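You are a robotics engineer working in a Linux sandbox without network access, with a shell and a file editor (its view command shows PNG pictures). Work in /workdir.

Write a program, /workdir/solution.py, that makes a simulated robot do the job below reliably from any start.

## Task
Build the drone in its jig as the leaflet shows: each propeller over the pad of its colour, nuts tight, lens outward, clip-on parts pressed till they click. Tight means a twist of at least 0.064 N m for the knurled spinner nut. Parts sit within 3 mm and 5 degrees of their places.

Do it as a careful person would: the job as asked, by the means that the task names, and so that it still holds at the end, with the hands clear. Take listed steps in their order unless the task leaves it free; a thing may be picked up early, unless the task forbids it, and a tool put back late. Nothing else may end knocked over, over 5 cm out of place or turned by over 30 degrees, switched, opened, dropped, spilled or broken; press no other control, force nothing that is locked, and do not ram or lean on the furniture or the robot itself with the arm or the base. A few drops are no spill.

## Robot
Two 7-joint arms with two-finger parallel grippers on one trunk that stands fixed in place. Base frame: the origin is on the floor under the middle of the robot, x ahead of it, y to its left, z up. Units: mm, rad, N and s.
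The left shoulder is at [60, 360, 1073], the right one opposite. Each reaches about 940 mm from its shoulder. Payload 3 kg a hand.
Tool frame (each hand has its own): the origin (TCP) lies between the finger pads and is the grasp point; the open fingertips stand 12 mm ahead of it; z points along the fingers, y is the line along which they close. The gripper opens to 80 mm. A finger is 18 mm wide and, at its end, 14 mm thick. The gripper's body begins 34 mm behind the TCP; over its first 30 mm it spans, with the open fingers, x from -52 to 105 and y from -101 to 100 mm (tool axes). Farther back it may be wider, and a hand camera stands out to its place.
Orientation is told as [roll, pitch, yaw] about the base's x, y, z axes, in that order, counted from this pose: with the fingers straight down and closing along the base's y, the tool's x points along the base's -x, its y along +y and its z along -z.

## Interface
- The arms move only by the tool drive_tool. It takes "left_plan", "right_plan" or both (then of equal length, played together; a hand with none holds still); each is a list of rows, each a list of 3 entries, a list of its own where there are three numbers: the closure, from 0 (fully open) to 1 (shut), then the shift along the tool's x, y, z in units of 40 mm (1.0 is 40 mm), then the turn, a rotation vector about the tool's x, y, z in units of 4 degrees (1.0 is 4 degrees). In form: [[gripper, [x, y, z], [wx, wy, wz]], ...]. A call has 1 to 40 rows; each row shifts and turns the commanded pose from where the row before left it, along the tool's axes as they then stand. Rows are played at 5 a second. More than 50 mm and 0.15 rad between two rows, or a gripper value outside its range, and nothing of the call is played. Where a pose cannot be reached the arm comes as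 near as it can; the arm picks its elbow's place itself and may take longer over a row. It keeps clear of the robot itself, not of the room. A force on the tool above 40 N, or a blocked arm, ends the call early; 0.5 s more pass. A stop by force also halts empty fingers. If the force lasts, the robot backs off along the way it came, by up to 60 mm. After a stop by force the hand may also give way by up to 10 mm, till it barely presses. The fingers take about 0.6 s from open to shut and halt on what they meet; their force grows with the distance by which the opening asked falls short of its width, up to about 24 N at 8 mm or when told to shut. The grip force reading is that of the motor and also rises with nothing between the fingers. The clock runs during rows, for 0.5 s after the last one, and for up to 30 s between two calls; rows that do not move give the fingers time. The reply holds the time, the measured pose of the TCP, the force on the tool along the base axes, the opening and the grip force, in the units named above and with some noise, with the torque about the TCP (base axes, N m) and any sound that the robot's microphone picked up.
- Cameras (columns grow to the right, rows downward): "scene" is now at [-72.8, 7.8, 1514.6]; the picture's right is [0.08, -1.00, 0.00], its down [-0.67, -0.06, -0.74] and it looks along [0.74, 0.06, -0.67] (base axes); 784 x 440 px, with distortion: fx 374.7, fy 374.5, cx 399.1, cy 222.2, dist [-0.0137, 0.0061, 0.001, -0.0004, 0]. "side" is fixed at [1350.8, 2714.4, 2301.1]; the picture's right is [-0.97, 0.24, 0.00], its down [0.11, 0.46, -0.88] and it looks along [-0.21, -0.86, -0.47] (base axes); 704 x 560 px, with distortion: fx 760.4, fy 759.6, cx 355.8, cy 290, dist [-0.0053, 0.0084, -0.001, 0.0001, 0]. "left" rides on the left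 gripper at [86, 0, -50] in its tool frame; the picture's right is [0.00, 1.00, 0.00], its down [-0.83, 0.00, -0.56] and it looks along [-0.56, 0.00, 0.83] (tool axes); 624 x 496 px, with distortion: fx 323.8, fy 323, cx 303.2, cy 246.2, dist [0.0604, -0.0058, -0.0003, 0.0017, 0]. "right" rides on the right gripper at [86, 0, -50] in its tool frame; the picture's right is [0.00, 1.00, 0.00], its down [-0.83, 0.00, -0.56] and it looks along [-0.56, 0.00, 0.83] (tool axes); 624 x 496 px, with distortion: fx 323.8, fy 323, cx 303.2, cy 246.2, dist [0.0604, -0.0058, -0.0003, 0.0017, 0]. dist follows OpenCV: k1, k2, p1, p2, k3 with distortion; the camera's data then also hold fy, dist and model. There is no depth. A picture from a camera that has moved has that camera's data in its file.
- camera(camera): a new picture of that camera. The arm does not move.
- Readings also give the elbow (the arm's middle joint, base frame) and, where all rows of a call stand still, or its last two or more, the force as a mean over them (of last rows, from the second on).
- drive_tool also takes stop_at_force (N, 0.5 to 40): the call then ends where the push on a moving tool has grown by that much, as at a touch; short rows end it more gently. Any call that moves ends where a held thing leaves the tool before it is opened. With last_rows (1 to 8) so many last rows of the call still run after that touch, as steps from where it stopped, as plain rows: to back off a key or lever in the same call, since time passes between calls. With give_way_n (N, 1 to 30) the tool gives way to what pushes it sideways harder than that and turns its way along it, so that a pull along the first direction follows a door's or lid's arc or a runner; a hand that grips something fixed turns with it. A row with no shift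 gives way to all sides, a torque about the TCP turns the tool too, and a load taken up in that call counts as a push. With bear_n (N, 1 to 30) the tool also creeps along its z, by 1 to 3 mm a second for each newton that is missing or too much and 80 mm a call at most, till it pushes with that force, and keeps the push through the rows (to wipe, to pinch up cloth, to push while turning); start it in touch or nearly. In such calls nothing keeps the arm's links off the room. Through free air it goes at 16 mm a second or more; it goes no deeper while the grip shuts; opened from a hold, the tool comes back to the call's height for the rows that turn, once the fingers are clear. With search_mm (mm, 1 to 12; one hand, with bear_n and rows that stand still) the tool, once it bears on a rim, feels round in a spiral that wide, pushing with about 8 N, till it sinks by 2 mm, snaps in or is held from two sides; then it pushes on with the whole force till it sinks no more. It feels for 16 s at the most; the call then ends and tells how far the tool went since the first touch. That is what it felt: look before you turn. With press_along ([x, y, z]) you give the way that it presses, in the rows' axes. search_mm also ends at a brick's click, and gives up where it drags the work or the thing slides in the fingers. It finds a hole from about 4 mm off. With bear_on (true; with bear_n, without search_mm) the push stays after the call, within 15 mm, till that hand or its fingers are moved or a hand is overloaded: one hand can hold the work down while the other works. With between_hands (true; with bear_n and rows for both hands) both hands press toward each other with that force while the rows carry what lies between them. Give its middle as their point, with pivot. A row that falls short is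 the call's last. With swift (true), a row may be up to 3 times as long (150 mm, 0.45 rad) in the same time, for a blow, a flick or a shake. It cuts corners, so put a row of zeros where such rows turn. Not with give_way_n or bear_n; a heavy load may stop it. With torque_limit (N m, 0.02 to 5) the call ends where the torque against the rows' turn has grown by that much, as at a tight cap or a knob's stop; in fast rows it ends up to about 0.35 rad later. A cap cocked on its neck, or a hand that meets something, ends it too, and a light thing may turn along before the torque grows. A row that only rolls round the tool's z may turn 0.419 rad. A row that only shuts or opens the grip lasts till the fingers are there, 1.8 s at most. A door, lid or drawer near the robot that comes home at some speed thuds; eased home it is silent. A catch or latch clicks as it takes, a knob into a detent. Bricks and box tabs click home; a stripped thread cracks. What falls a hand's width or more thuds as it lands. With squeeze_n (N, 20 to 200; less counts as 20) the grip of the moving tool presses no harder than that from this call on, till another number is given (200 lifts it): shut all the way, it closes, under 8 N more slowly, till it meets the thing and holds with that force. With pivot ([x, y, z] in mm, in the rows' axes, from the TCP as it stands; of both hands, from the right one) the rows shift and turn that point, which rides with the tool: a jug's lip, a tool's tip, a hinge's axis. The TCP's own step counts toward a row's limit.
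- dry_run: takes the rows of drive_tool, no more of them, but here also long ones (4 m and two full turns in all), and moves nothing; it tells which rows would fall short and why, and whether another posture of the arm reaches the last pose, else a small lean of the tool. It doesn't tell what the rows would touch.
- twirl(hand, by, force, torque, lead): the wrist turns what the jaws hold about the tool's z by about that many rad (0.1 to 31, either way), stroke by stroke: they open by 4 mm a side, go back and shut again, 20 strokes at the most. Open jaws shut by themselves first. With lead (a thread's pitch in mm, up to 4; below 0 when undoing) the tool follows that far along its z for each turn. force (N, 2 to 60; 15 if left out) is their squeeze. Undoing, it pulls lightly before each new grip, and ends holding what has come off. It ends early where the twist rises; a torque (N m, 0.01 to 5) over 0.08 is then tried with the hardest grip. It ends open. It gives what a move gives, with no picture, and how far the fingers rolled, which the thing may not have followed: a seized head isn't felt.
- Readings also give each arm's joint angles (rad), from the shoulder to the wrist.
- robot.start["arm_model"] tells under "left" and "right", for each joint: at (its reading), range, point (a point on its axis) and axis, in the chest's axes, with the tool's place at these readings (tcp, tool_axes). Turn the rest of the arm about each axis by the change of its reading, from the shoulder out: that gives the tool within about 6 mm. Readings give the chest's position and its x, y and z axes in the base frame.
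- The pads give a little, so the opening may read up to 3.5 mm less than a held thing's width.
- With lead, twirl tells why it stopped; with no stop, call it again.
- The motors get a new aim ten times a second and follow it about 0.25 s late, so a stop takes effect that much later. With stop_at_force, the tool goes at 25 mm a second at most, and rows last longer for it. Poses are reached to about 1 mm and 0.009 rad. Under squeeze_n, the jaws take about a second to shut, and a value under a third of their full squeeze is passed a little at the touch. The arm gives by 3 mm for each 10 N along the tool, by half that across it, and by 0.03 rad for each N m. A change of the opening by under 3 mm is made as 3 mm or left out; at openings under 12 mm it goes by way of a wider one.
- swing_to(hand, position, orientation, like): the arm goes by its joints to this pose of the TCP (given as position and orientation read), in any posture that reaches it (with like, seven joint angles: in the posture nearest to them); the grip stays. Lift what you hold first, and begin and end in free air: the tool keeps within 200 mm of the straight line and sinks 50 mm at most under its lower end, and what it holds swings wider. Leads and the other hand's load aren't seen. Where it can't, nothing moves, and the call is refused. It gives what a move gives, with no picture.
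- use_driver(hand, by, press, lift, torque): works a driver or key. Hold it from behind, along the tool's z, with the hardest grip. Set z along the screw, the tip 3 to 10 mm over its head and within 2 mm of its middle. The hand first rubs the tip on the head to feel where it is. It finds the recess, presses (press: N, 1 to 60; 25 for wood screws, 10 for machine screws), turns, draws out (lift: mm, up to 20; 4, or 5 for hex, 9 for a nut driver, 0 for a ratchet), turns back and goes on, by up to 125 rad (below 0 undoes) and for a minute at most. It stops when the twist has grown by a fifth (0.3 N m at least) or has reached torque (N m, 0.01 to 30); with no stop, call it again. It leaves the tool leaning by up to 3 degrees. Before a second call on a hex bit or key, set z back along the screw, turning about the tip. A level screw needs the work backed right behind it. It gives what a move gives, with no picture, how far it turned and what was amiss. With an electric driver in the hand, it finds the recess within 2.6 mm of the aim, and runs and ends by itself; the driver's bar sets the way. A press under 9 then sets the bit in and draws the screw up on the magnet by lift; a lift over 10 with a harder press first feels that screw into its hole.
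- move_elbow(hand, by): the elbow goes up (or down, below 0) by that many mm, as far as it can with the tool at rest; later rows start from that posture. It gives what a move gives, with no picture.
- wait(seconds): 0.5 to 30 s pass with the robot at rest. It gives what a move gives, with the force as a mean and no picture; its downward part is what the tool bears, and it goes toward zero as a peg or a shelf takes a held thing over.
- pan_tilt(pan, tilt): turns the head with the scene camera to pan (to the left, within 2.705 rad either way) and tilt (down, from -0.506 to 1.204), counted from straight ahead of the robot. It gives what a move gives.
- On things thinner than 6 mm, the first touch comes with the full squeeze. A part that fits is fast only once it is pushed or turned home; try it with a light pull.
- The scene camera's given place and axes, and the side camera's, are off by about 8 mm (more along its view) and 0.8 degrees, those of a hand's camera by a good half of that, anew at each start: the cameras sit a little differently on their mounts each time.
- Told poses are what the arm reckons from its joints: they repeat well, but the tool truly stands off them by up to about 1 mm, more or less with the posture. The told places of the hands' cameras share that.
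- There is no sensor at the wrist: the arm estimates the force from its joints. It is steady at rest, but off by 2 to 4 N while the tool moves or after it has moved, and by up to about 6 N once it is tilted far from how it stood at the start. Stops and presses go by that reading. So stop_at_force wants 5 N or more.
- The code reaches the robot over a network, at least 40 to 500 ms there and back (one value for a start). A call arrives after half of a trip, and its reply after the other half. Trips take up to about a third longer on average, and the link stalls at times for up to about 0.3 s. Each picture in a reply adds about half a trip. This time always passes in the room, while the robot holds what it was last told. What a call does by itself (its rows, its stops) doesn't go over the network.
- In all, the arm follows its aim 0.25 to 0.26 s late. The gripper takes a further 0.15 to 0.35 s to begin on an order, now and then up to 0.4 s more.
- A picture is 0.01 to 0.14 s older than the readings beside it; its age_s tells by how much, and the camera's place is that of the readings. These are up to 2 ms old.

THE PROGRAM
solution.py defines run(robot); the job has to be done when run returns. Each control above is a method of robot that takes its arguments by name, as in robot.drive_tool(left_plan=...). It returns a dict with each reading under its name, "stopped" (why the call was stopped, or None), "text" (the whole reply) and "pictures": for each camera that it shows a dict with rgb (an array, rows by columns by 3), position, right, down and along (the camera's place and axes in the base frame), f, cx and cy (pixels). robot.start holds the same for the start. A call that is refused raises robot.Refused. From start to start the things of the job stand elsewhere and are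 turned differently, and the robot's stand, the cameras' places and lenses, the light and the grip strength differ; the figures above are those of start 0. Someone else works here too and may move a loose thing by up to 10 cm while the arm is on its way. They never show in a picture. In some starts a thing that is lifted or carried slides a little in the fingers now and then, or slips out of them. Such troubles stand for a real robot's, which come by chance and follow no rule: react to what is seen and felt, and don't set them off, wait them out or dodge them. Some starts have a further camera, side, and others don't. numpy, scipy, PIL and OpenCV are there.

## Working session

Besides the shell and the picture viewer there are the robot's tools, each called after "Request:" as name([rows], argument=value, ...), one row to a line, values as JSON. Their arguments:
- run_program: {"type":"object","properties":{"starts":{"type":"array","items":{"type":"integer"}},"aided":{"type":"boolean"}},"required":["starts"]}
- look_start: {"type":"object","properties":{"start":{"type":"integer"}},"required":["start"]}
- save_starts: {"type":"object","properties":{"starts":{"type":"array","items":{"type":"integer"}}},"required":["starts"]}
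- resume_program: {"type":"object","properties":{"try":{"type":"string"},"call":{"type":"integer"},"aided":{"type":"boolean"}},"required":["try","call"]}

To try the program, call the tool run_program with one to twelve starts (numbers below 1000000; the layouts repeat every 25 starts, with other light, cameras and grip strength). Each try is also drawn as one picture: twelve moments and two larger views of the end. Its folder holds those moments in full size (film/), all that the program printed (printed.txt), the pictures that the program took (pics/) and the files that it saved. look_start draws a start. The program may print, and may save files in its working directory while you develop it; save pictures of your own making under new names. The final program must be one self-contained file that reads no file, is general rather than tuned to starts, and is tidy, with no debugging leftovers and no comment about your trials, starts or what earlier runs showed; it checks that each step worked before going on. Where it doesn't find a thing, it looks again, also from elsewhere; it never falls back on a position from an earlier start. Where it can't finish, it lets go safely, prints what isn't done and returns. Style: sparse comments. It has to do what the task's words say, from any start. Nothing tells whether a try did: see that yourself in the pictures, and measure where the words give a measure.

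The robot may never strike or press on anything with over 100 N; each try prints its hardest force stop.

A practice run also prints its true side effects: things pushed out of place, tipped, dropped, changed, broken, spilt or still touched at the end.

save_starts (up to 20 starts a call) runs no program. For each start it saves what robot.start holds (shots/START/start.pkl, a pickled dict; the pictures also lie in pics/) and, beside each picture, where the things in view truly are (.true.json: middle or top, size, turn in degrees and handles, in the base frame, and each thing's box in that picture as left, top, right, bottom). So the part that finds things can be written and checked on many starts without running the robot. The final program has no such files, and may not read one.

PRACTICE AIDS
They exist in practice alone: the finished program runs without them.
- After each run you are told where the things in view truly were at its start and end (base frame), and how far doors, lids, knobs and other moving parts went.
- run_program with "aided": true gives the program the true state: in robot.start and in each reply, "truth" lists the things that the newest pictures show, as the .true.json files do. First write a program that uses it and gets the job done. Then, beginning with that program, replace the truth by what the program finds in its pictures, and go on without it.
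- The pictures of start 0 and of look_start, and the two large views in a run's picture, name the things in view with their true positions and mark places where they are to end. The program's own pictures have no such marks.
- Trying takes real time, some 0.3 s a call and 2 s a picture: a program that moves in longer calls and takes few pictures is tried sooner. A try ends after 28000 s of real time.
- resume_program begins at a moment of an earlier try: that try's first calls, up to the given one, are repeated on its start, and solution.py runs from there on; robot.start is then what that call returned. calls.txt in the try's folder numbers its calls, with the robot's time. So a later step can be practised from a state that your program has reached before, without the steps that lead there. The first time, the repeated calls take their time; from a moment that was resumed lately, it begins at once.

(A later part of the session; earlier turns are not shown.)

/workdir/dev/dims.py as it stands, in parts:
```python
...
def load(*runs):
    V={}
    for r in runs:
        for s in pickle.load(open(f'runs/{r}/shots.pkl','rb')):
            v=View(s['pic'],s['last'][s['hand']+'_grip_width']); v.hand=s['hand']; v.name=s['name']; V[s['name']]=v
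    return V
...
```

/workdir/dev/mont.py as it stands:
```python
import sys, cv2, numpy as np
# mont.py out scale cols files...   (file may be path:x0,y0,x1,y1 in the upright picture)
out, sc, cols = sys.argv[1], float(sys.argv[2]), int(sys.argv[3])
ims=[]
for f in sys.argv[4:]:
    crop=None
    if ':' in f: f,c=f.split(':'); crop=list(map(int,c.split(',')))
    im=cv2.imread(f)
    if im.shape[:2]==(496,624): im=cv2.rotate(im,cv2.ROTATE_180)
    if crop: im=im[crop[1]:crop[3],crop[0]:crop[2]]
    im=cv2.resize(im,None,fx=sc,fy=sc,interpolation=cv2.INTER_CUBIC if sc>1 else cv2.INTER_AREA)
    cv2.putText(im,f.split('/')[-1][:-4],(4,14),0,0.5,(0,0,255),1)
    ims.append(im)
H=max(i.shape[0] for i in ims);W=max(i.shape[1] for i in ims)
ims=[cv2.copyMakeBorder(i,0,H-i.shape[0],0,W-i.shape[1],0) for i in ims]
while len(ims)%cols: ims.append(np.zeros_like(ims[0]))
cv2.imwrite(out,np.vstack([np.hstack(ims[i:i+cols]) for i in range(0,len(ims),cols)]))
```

Request:
resume_program(try="012_start0", call=280)

```text
start 0: the program ran to its end; ended at 395 s after 51 calls; force stops 1, the hardest at 46 N; side effects: none; picture: runs/013_start0/film.png
truly, at the start (base frame, mm): motor middle [672.0, -139.0, 757.0], turned -83.0 degrees; propeller middle [626.0, 395.0, 760.0], turned -98.0 degrees; motor middle [680.0, -204.0, 757.0], turned -83.0 degrees; propeller middle [696.0, 386.0, 760.0], turned -98.0 degrees; motor middle [737.0, -132.0, 757.0], turned -83.0 degrees; propeller middle [765.0, 376.0, 760.0], turned -98.0 degrees; motor middle [745.0, -196.0, 757.0], turned -83.0 degrees; propeller middle [834.0, 367.0, 760.0], turned -98.0 degrees; power board middle [811.0, -123.0, 752.0], turned -83.0 degrees; flight board middle [820.0,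 -197.0, 752.0], turned -83.0 degrees; knurled spinner nut middle [613.0, 294.0, 758.0], turned -98.0 degrees; knurled spinner nut middle [682.0, 285.0, 758.0], turned -98.0 degrees; knurled spinner nut middle [751.0, 275.0, 758.0], turned -98.0 degrees; knurled spinner nut middle [821.0, 266.0, 758.0], turned -98.0 degrees; nose camera middle [689.0, -273.0, 758.0], turned -83.0 degrees; canopy middle [896.0, -116.0, 767.0], turned -83.0 degrees
truly, at the end (base frame, mm): motor middle [686.0, -33.0, 791.0], turned -74.0 degrees; propeller middle [626.0, 395.0, 760.0], turned -98.0 degrees; motor middle [686.0, 156.0, 791.0], turned -57.0 degrees; propeller middle [696.0, 386.0, 760.0], turned -98.0 degrees; motor middle [737.0, -132.0, 757.0], turned -83.0 degrees; propeller middle [765.0, 376.0, 760.0], turned -98.0 degrees; motor middle [855.0, -34.0, 791.0], turned -78.0 degrees; propeller middle [834.0, 367.0, 760.0], turned -98.0 degrees; knurled spinner nut middle [653.0, 253.0, 750.0], turned -6.0 degrees; knurled spinner nut middle [682.0, 285.0, 758.0], turned -98.0 degrees; knurled spinner nut middle [751.0, 275.0, 758.0], turned -98.0 degrees; knurled spinner nut middle [821.0, 266.0, 758.0], turned -98.0 degrees; nose camera middle [700.0, 62.0, 793.0], turned -90.0 degrees; canopy middle [754.0, 62.0, 802.0], turned -90.0 degrees; flight battery middle [820.0, 62.0, 796.0], turned -90.0 degrees; position puck middle [754.0, 62.0, 821.0], turned -60.0 degrees
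 0.2 -0.2  0.7] [-0.  -0.1 -0.3] F [-0.5, -0.1, 0.6] T [-0.1, -0.07, 0.06] w 30.9 0.1 q7 -1.689  
shut p [613.1 293.9 763.2]  F [-0.5, -0.2, 0.6] T [-0.11, -0.06, 0.06] w 15.2 23.9 q7 -1.691  
up p [613.3 294.  862.4] e [ 0.2  0.1 -0.8] [ 0.1 -0.  -0. ] F [0.3, -0.2, -1.0] T [-0.09, 0.07, 0.0] w 15.2 24.2 q7 -1.716  
hover p [685.  157.  840.6] e [-0.3 -0.1 -0.1] [ 0.2 -0.1 -0.2] F [-0.9, -0.9, 0.9] T [-0.03, -0.05, 0.01] w 15.2 24.5 q7 0.424  
  inhand [-0.05  0.31  0.22 -0.13 -0.07 -0.01] 0.25
  frame [-0.24 -1.52  1.1 ] [-0.07 -0.02 -0.09] 0.78
aim p [685.3 155.9 836.6] e [-0.1 -0.2  0.2] [-0.   0.   0.2] F [-0.8, -0.1, 0.2] T [-0.22, 0.1, 0.1] w 15.2 24.3 q7 0.415  
down p [685.9 156.  832.8] e [ 0.5 -0.1  6.4] [-0.   0.  -0.3] F [-0.1, -0.6, 0.3] T [-0.18, -0.03, 0.01] w 15.2 24.0 q7 0.422 stopped in row 4 (left hand): the force on the tool changed by as much as was asked; the commanded pose now lies on the row's line, as far along as the tool got {'stopped in row 4 (left hand)': "the force on the tool changed by as much as was asked; the commanded pose now lies on the row's line, as far along as the tool got"}
stroke 19 19 p [685.9 156.  832.8]  F [-0.8, 0.0, 0.7] T [-0.07, -0.02, -0.02] w 15.2 24.1 q7 0.089 stopped in row 3 (left hand): the torque grew by the amount asked; the commanded pose is now the measured one {'stopped in row 3 (left hand)': 'the torque grew by the amount asked; the commanded pose is now the measured one'}
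twirl 0.075 86.1 p [685.9 155.5 833.2]  F [-2.1, -0.3, 0.6] T [-0.1, -0.32, 0.02] w 25.2 0.0 q7 -1.477  {'heard': 'thud', 'fingers rolled': 1.501, 'strokes': 2}
twirl 0.075 0.0 p [685.9 155.5 833.2]  F [-2.1, -0.2, 0.6] T [-0.09, -0.32, 0.04] w 0.0 18.0 q7 -1.477 the jaws are shut, and hold nothing {'fingers rolled': 0.0, 'strokes': 0}
twirl 0.1 0.0 p [685.9 155.6 833.2]  F [-2.2, -0.3, 0.5] T [-0.08, -0.34, 0.04] w 0.0 17.9 q7 -1.477 the jaws are shut, and hold nothing {'fingers rolled': 0.0, 'strokes': 0}
twirl 0.13 0.0 p [685.9 155.5 833.2]  F [-2.1, -0.1, 0.5] T [-0.1, -0.33, 0.04] w 0.0 17.8 q7 -1.477 the jaws are shut, and hold nothing {'fingers rolled': 0.0, 'strokes': 0}
twirl 0.17 0.0 p [685.9 155.5 833.2]  F [-2.2, -0.2, 0.5] T [-0.09, -0.34, 0.03] w 0.0 18.2 q7 -1.477 the jaws are shut, and hold nothing {'fingers rolled': 0.0, 'strokes': 0}
twirl 0.22 0.0 p [685.9 155.5 833.2]  F [-2.1, -0.5, 0.6] T [-0.06, -0.33, 0.03] w 0.0 17.9 q7 -1.477 the jaws are shut, and hold nothing {'fingers rolled': 0.0, 'strokes': 0}
```

```bash
cd /workdir && cat runs/013_start0/printed.txt | sed "s/{'stopped in row.*//" | cut -c1-260; cd runs/013_start0; python3 ../../dev/mont.py ../../v/m.png 0.8 4 my_{h,l0,l1,l2}.png; tail -3 calls.txt
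```

```text
hold p [866.7  61.  886.6] e [186.7  93.1  52.2] [  46.5   28.3 -108.5] F [-4.7, 1.2, -0.8] T [0.09, -0.32, -0.62] w 0.0 18.3 q7 -3.086  
flip p [600.2 300.3 960.2] e [0.2 0.3 0.2] [-0.1  0.1  0.2] F [-0.2, -1.2, 0.1] T [0.06, -0.05, 0.1] w 34.2 0.0 q7 -3.128  
over p [768.4 146.3 919.2] e [-98.1  84.2  21.5] [-1.5 -6.  -1.8] F [0.0, -1.5, -0.3] T [0.0, 0.12, 0.1] w 34.2 0.1 q7 -3.224 stopped in row 10 (right hand): the force on the tool passed its limit at 46 N (the readings are from after the stop) (hand on the oth
  frame [0.47 0.69 2.21] [ 0.04 -0.01  0.28] 0.41
at p [769.7 149.8 920.9] e [-97.2  86.6  71. ] [-0.4 -6.1 -2.4] F [0.1, -0.2, 0.5] T [-0.04, 0.0, 0.02] w 34.2 0.1 q7 -3.018 stopped in row 3 (left hand): the force on the tool changed by as much as was asked (hand on the other arm); the commanded pose now lie
shut p [769.8 149.8 920.9]  F [-0.1, -0.5, 0.2] T [-0.03, -0.03, 0.01] w 0.0 17.5 q7 -3.016  
bear p [879.8  46.2 877. ]  F [-2.4, -0.3, 1.7] T [0.17, -0.04, -0.59] w 0.0 0.1 q7 -3.133  
  press p [770.2 149.9 918.8] e [-96.7  86.7  68.9] [-0.3 -6.2 -2.5] F [0.5, 0.2, 0.0] T [-0.13, 0.04, 0.07] w 0.0 17.5 q7 -3.016  
   R [882.8, 46.4, 875.0] [-1.3, -0.2, 1.3]
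  press p [769.9 150.1 916.7] e [-97.   86.9  66.8] [-0.3 -6.2 -2.5] F [0.0, -0.6, 1.6] T [-0.04, -0.04, 0.09] w 0.0 17.3 q7 -3.014  
   R [884.2, 46.5, 872.7] [-3.2, 1.1, 0.6]
  press p [770.2 149.6 915.1] e [-96.7  86.4  65.2] [-0.3 -6.2 -2.5] F [0.1, -0.7, 0.8] T [0.03, -0.07, 0.05] w 0.0 17.6 q7 -2.955  
   R [883.8, 47.0, 872.9] [-4.8, 0.7, 1.0]
  press p [770.5 150.3 912.9] e [-96.4  87.1  63. ] [-0.4 -6.1 -2.4] F [0.3, -0.6, 1.2] T [-0.02, 0.02, 0.11] w 0.0 17.7 q7 -2.513  
   R [884.0, 46.9, 872.8] [-2.5, 0.9, 0.5]
  press p [770.3 149.9 910.8] e [-96.6  86.7  60.9] [-0.4 -6.1 -2.4] F [-0.3, -1.4, 1.5] T [0.05, -0.04, 0.15] w 0.0 17.7 q7 -2.512  
   R [884.0, 47.0, 872.8] [-2.5, 0.8, 0.8]
  press p [770.3 149.7 910.9] e [-96.6  86.5  61. ] [-0.4 -6.1 -2.4] F [0.0, -1.4, 1.6] T [0.06, -0.03, 0.16] w 0.0 18.3 q7 -2.512  
   R [884.0, 46.9, 872.7] [-2.4, 0.9, 0.5]
  press p [769.3 149.7 908.7] e [-97.6  86.5  58.8] [-0.4 -6.1 -2.4] F [-0.1, -1.3, 1.5] T [0.08, -0.01, 0.13] w 0.0 17.7 q7 -2.51  
   R [884.0, 46.9, 872.7] [-2.3, 0.8, 0.6]
  press p [770.5 150.  907. ] e [-96.4  86.8  57.1] [-0.4 -6.1 -2.4] F [0.0, -1.5, 1.4] T [0.01, 0.02, 0.1] w 0.0 17.8 q7 -2.505  
   R [884.1, 47.0, 872.6] [-2.2, 1.4, 0.5]
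  press p [770.5 150.1 905. ] e [-96.4  86.9  55.1] [-0.4 -6.1 -2.4] F [-0.1, -0.9, 2.1] T [0.04, 0.01, 0.1] w 0.0 18.4 q7 -2.498  
   R [884.0, 46.9, 872.7] [-1.9, 1.3, 0.7]
  press p [770.2 150.1 903. ] e [-96.7  86.9  53.1] [-0.4 -6.1 -2.4] F [-0.3, -1.0, 1.8] T [-0.02, 0.01, 0.11] w 0.0 17.7 q7 -2.491  
   R [884.0, 46.9, 872.7] [-1.9, 1.2, 0.4]
  press p [770.3 150.3 901.1] e [-96.6  87.1  51.2] [-0.4 -6.1 -2.4] F [0.2, -1.6, 2.0] T [0.07, 0.12, 0.12] w 0.0 17.7 q7 -2.484  
   R [884.0, 46.9, 872.7] [-1.8, 1.2, 0.6]
  press p [770.1 150.1 898.6] e [-96.8  86.9  48.7] [-0.4 -6.1 -2.4] F [-0.2, -1.7, 1.2] T [0.07, 0.05, 0.16] w 0.0 17.3 q7 -2.478  
   R [884.0, 46.9, 872.7] [-1.9, 1.2, 0.4]
  press p [770.  149.8 897.4] e [-96.9  86.6  47.5] [-0.4 -6.1 -2.4] F [-0.1, -1.2, 0.6] T [0.07, -0.03, 0.01] w 0.0 17.5 q7 -2.473  
   R [884.1, 47.0, 872.6] [-2.0, 0.7, -0.3]
  press p [769.9 149.9 895.5] e [-97.   86.7  45.6] [-0.4 -6.1 -2.4] F [0.2, -1.3, 1.3] T [0.04, -0.04, 0.13] w 0.0 17.9 q7 -2.468  
   R [884.0, 46.9, 872.7] [-2.1, 0.6, 0.0]
open p [770.  147.7 894.3]  F [0.0, -1.3, 1.2] T [0.03, -0.05, 0.13] w 34.1 0.1 q7 -2.468  
over p [612.8 294.2 853.1] e [ 0.   0.2 -0.1] [-0.1  0.1  0.3] F [-1.5, -1.7, 0.9] T [0.11, -0.15, 0.06] w 30.9 0.1 q7 -1.714  
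at p [613.  293.8 763.9] e [ 0.2 -0.2  0.7] [-0.  -0.1 -0.3] F [-0.5, -0.1, 0.6] T [-0.1, -0.07, 0.06] w 30.9 0.1 q7 -1.689  
shut p [613.1 293.9 763.2]  F [-0.5, -0.2, 0.6] T [-0.11, -0.06, 0.06] w 15.2 23.9 q7 -1.691  
up p [613.3 294.  862.4] e [ 0.2  0.1 -0.8] [ 0.1 -0.  -0. ] F [0.3, -0.2, -1.0] T [-0.09, 0.07, 0.0] w 15.2 24.2 q7 -1.716  
hover p [685.  157.  840.6] e [-0.3 -0.1 -0.1] [ 0.2 -0.1 -0.2] F [-0.9, -0.9, 0.9] T [-0.03, -0.05, 0.01] w 15.2 24.5 q7 0.424  
  inhand [-0.05  0.31  0.22 -0.13 -0.07 -0.01] 0.25
  frame [-0.24 -1.52  1.1 ] [-0.07 -0.02 -0.09] 0.78
aim p [685.3 155.9 836.6] e [-0.1 -0.2  0.2] [-0.   0.   0.2] F [-0.8, -0.1, 0.2] T [-0.22, 0.1, 0.1] w 15.2 24.3 q7 0.415  
down p [685.9 156.  832.8] e [ 0.5 -0.1  6.4] [-0.   0.  -0.3] F [-0.1, -0.6, 0.3] T [-0.18, -0.03, 0.01] w 15.2 24.0 q7 0.422 stopped in row 4 (left hand): the force on the tool changed by as much as was asked; the commanded pose now lies on the row's line, a
stroke 19 19 p [685.9 156.  832.8]  F [-0.8, 0.0, 0.7] T [-0.07, -0.02, -0.02] w 15.2 24.1 q7 0.089 stopped in row 3 (left hand): the torque grew by the amount asked; the commanded pose is now the measured one 
twirl 0.075 86.1 p [685.9 155.5 833.2]  F [-2.1, -0.3, 0.6] T [-0.1, -0.32, 0.02] w 25.2 0.0 q7 -1.477  {'heard': 'thud', 'fingers rolled': 1.501, 'strokes': 2}
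twirl 0.075 0.0 p [685.9 155.5 833.2]  F [-2.1, -0.2, 0.6] T [-0.09, -0.32, 0.04] w 0.0 18.0 q7 -1.477 the jaws are shut, and hold nothing {'fingers rolled': 0.0, 'strokes': 0}
twirl 0.1 0.0 p [685.9 155.6 833.2]  F [-2.2, -0.3, 0.5] T [-0.08, -0.34, 0.04] w 0.0 17.9 q7 -1.477 the jaws are shut, and hold nothing {'fingers rolled': 0.0, 'strokes': 0}
twirl 0.13 0.0 p [685.9 155.5 833.2]  F [-2.1, -0.1, 0.5] T [-0.1, -0.33, 0.04] w 0.0 17.8 q7 -1.477 the jaws are shut, and hold nothing {'fingers rolled': 0.0, 'strokes': 0}
twirl 0.17 0.0 p [685.9 155.5 833.2]  F [-2.2, -0.2, 0.5] T [-0.09, -0.34, 0.03] w 0.0 18.2 q7 -1.477 the jaws are shut, and hold nothing {'fingers rolled': 0.0, 'strokes': 0}
twirl 0.22 0.0 p [685.9 155.5 833.2]  F [-2.1, -0.5, 0.6] T [-0.06, -0.33, 0.03] w 0.0 17.9 q7 -1.477 the jaws are shut, and hold nothing {'fingers rolled': 0.0, 'strokes': 0}
329 390.6 s twirl
330 392.7 s twirl
331 394.8 s twirl
```

View /workdir/v/m.png

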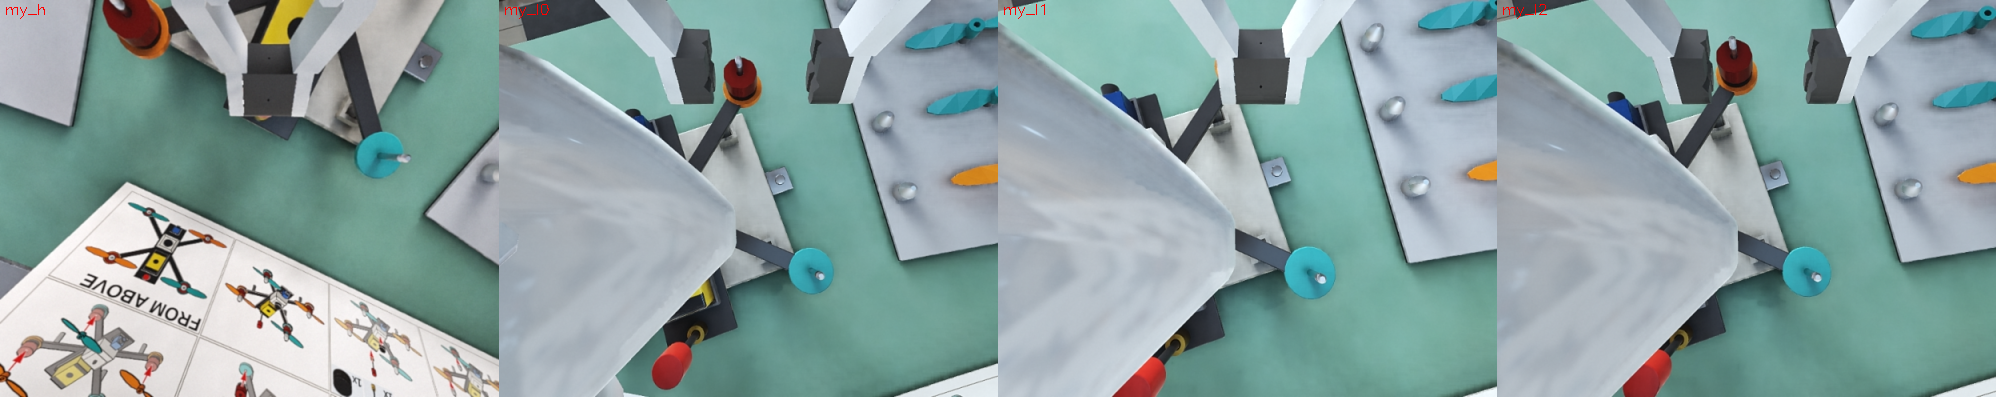

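```bash
cd /workdir
sed -n 270,292p runs/013_start0/calls.txt; python3 - <<'EOF'
import pickle
for r in ('012','013'):
  for s in pickle.load(open(f'/workdir/runs/{r}_start0/shots.pkl','rb')):
    l=s['last']
    if s['name'] in('a1','ap3','ap7','ap11','a2','a3','s','h','l0'): print(r,s['name'],l['clock'],l['right_position'],l['right_joint angles'],l['right_elbow'],l['stopped'],l['text'].split('head pan')[-1][20:].replace('\n','|'))
st=pickle.load(open('/workdir/shots/0/start.pkl','rb'))
for k,v in st['arm_model']['right'].items(): print(k,v)
for k,v in st['arm_model']['left'].items(): print(k,v)
EOF
```

```text
270 309.7 s drive_tool
271 310.9 s drive_tool
272 311.7 s drive_tool
273 311.8 s camera
274 312.6 s drive_tool
275 313.4 s drive_tool
276 313.5 s camera
277 316.2 s drive_tool
278 317.4 s drive_tool
279 317.5 s camera
280 318.5 s drive_tool
281 319.7 s drive_tool
282 319.8 s camera
283 319.9 s camera
284 320.8 s drive_tool
285 321.6 s drive_tool
286 321.7 s camera
287 327.1 s drive_tool
288 329.6 s drive_tool
289 329.7 s camera
290 331.4 s drive_tool
291 332.6 s drive_tool
292 335.2 s drive_tool
012 s 253.0 [854.6, -283.1, 937.3] [-0.408, 0.864, 0.634, 1.447, -0.534, 0.555, -3.185] [340.1, -427.9, 1227.0] None 1]
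012 a1 298.8 [866.8, 60.5, 860.9] [0.272, 1.417, 0.461, 0.688, -0.803, 0.307, -2.777] [362.1, -238.0, 1047.9] None 1]
012 ap3 304.5 [869.5, 60.6, 845.2] [0.311, 1.52, 0.48, 0.534, -0.759, 0.34, -2.843] [352.0, -226.0, 1015.9] None 1]
012 ap7 307.8 [870.3, 60.8, 843.2] [0.354, 1.571, 0.436, 0.435, -0.648, 0.361, -2.916] [344.1, -217.9, 998.0] None 1]
012 ap11 311.7 [870.9, 61.2, 841.9] [0.466, 1.541, 0.038, 0.459, -0.087, 0.305, -3.077] [342.9, -213.9, 1000.0] None 1]
012 a2 313.4 [869.4, 60.7, 841.0] [0.468, 1.606, 0.044, 0.347, -0.087, 0.351, -3.084] [338.1, -216.0, 980.1] None 1]
012 a3 317.4 [868.6, 61.8, 887.9] [0.476, 1.649, 0.063, 0.129, -0.089, 0.552, -3.1] [332.0, -214.1, 965.9] None 1]
013 s 319.7 [868.1, 59.8, 887.8] [0.475, 1.662, 0.065, 0.11, -0.087, 0.559, -3.103] [331.0, -215.1, 961.9] None 1]
013 s 319.7 [868.1, 59.8, 887.8] [0.475, 1.662, 0.065, 0.11, -0.087, 0.559, -3.103] [331.0, -215.1, 961.9] None 1]
013 h 321.6 [867.3, 59.8, 886.6] [0.475, 1.662, 0.094, 0.106, -0.127, 0.569, -3.086] [329.8, -213.0, 962.0] None 1]
013 l0 329.6 [876.8, 45.0, 880.5] [0.445, 1.637, 0.14, 0.162, -0.087, 0.555, -3.156] [335.0, -217.1, 971.0] stopped in row 10 (right hand): the force on the tool passed its limit at 46 N (the readings are from after the stop) (hand on the other arm); the commanded pose is now the measured one 1]|stops so far: 1, the hardest at 46 N|stopped in row 10 (right hand): the force on the tool passed its limit at 46 N (the readings are from after the stop) (hand on the other arm); the commanded pose is now the measured one
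at [0.09774, -0.22881, 0.122, 2.39634, 0.03281, 0.97285, 0.19844]
range [[-2.86234, 2.86234], [-1.72788, 1.72788], [-2.86234, 2.86234], [0.10472, 3.03687], [-2.86234, 2.86234], [-0.57596, 3.12414], [-3.64774, 2.07694]]
point [[60.0, -360.0, 0.0], [60.0, -360.0, 0.0], [-11.3, -367.0, 307.8], [67.1, -349.2, 326.3], [423.2, -275.0, 178.3], [423.2, -275.0, 178.3], [509.5, -257.8, 71.3]]
axis [[0.0, 0.0, 1.0], [-0.0976, 0.9952, 0.0], [-0.2257, -0.0221, 0.9739], [-0.2148, 0.9763, -0.0276], [0.8103, 0.1624, -0.563], [-0.1968, 0.9804, -0.0005], [-0.0001, -0.0005, -1.0]]
slides [False, False, False, False, False, False, False]
tcp [509.5, -257.8, -28.7]
tool_axes [[-1.0, 0.0002, 0.0001], [0.0002, 1.0, -0.0005], [-0.0001, -0.0005, -1.0]]
at [0.22585, 0.24138, 0.07522, 1.70693, -0.01798, 1.19311, 0.30578]
range [[-2.86234, 2.86234], [-1.72788, 1.72788], [-2.86234, 2.86234], [0.10472, 3.03687], [-2.86234, 2.86234], [-0.57596, 3.12414], [-3.64774, 2.07694]]
point [[60.0, 360.0, 0.0], [60.0, 360.0, 0.0], [133.6, 343.1, 306.8], [210.1, 319.2, 287.2], [580.0, 204.0, 222.6], [580.0, 204.0, 222.6], [664.0, 177.3, 115.7]]
axis [[0.0, 0.0, -1.0], [0.224, 0.9746, 0.0], [-0.233, 0.0535, -0.971], [0.2944, 0.9555, -0.0179], [-0.8867, 0.2801, 0.3679], [0.3007, 0.9537, -0.0013], [-0.0004, 0.0015, 1.0]]
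slides [False, False, False, False, False, False, False]
tcp [664.0, 177.2, 15.7]
tool_axes [[-1.0, -0.0003, -0.0004], [-0.0003, 1.0, -0.0015], [0.0004, -0.0015, -1.0]]
```

View /workdir/runs/013_start0/film.png

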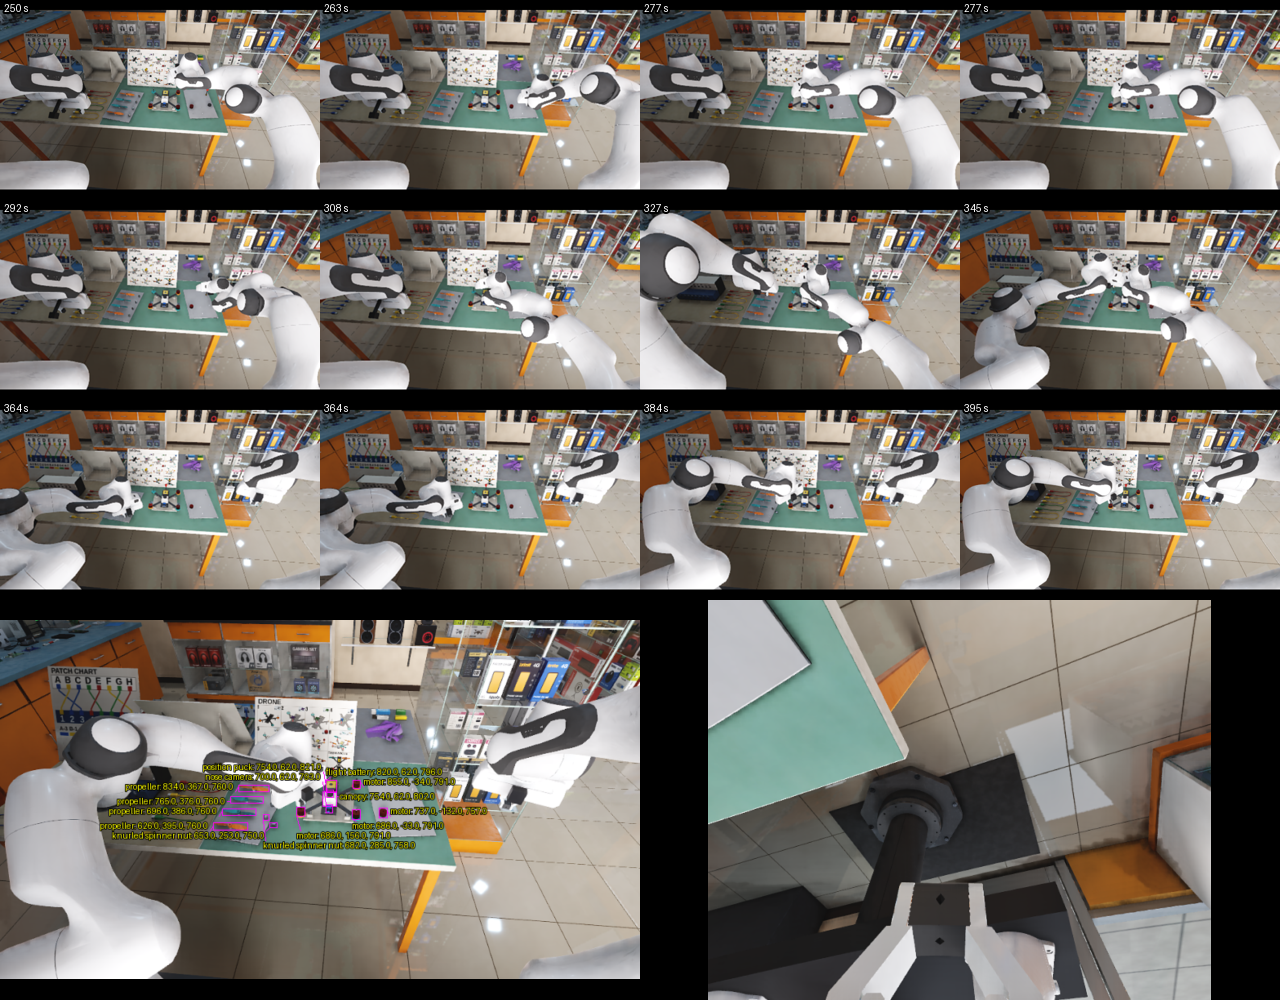

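```bash
cd /workdir; ls -la . src dev runs; wc -l src/* dev/*.py
```

```text
.:
total 72
drwxr-xr-x  9 agent agent  4096 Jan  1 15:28 .
drwxr-xr-x 22 root  root   4096 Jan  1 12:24 ..
drwxr-xr-x  2 agent agent  4096 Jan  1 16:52 dev
drwxr-xr-x  2 agent agent  4096 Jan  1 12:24 pics
drwxr-xr-x 13 agent agent  4096 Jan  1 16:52 runs
drwxr-xr-x 27 agent agent  4096 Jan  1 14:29 shots
-rw-r--r--  1 agent agent 25173 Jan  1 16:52 solution.py
drwxr-xr-x  2 agent agent  4096 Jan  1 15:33 src
drwxr-xr-x  3 agent agent  4096 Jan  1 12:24 start0
drwxr-xr-x  2 agent agent  4096 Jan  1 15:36 v

dev:
total 40076
drwxr-xr-x 2 agent agent     4096 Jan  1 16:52 .
drwxr-xr-x 9 agent agent     4096 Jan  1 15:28 ..
-rw-r--r-- 1 agent agent     3319 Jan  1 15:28 P_frame.pkl
-rw-r--r-- 1 agent agent     3594 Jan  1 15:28 P_frame2.pkl
-rw-r--r-- 1 agent agent     4734 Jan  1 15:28 P_frame3.pkl
-rw-r--r-- 1 agent agent     4866 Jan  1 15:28 P_frame4.pkl
-rw-r--r-- 1 agent agent     4902 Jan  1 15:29 P_frame5.pkl
-rw-r--r-- 1 agent agent     2631 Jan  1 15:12 base.py
-rw-r--r-- 1 agent agent 40875781 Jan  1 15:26 cal0.pkl
-rw-r--r-- 1 agent agent     2788 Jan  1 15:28 dims.py
-rw-r--r-- 1 agent agent     1146 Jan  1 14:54 ex1.py
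-rw-r--r-- 1 agent agent     1559 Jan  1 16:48 ex10.py
-rw-r--r-- 1 agent agent     2809 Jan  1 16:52 ex11.py
-rw-r--r-- 1 agent agent     2302 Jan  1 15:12 ex2.py
-rw-r--r-- 1 agent agent      834 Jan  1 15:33 ex3.py
-rw-r--r-- 1 agent agent      918 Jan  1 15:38 ex4.py
-rw-r--r-- 1 agent agent      622 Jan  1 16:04 ex5.py
-rw-r--r-- 1 agent agent     1048 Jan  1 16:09 ex6.py
-rw-r--r-- 1 agent agent     1034 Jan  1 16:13 ex7.py
-rw-r--r-- 1 agent agent     1551 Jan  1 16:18 ex8.py
-rw-r--r-- 1 agent agent      963 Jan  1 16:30 ex9.py
-rw-r--r-- 1 agent agent     1816 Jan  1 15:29 fit_fing.py
-rw-r--r-- 1 agent agent     2767 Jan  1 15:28 fit_frame.py
-rw-r--r-- 1 agent agent     4898 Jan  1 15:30 fit_parts.py
-rw-r--r-- 1 agent agent     1200 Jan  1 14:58 geo.py
-rwxr-xr-x 1 agent agent       80 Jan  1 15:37 mk.sh
-rw-r--r-- 1 agent agent      895 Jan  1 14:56 mont.py
-rw-r--r-- 1 agent agent      992 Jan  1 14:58 t1.py
-rw-r--r-- 1 agent agent     2108 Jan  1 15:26 t2.py
-rw-r--r-- 1 agent agent     1925 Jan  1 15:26 t3.py
-rw-r--r-- 1 agent agent     1327 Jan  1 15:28 t4.py
-rw-r--r-- 1 agent agent      827 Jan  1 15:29 t5.py
-rw-r--r-- 1 agent agent      876 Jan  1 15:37 t6.py
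-rw-r--r-- 1 agent agent      810 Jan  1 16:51 t7.py
-rw-r--r-- 1 agent agent     4953 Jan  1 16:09 xlib.py

runs:
total 52
drwxr-xr-x 13 agent agent 4096 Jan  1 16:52 .
drwxr-xr-x  9 agent agent 4096 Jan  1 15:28 ..
drwxr-xr-x  4 agent agent 4096 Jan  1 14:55 003_start0
drwxr-xr-x  4 agent agent 4096 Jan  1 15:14 004_start0
drwxr-xr-x  4 agent agent 4096 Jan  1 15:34 005_start0
drwxr-xr-x  4 agent agent 4096 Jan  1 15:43 006_start0
drwxr-xr-x  4 agent agent 4096 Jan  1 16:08 007_start0
drwxr-xr-x  4 agent agent 4096 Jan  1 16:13 008_start0
drwxr-xr-x  4 agent agent 4096 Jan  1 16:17 009_start0
drwxr-xr-x  4 agent agent 4096 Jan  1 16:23 010_start0
drwxr-xr-x  4 agent agent 4096 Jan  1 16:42 011_start0
drwxr-xr-x  4 agent agent 4096 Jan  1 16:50 012_start0
drwxr-xr-x  4 agent agent 4096 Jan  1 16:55 013_start0

src:
total 32
drwxr-xr-x 2 agent agent 4096 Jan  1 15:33 .
drwxr-xr-x 9 agent agent 4096 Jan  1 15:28 ..
-rw-r--r-- 1 agent agent 6773 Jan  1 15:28 a_head.py
-rw-r--r-- 1 agent agent 4223 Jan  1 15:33 b_models.py
-rw-r--r-- 1 agent agent 6415 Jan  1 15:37 c_vision.py
  160 src/a_head.py
   80 src/b_models.py
  130 src/c_vision.py
   46 dev/base.py
   54 dev/dims.py
   22 dev/ex1.py
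   23 dev/ex10.py
   45 dev/ex11.py
   32 dev/ex2.py
   15 dev/ex3.py
   15 dev/ex4.py
   11 dev/ex5.py
   15 dev/ex6.py
   15 dev/ex7.py
   20 dev/ex8.py
   17 dev/ex9.py
   32 dev/fit_fing.py
   46 dev/fit_frame.py
   67 dev/fit_parts.py
   25 dev/geo.py
   17 dev/mont.py
   18 dev/t1.py
   38 dev/t2.py
   26 dev/t3.py
   23 dev/t4.py
    8 dev/t5.py
   14 dev/t6.py
   10 dev/t7.py
   76 dev/xlib.py
 1100 total
```

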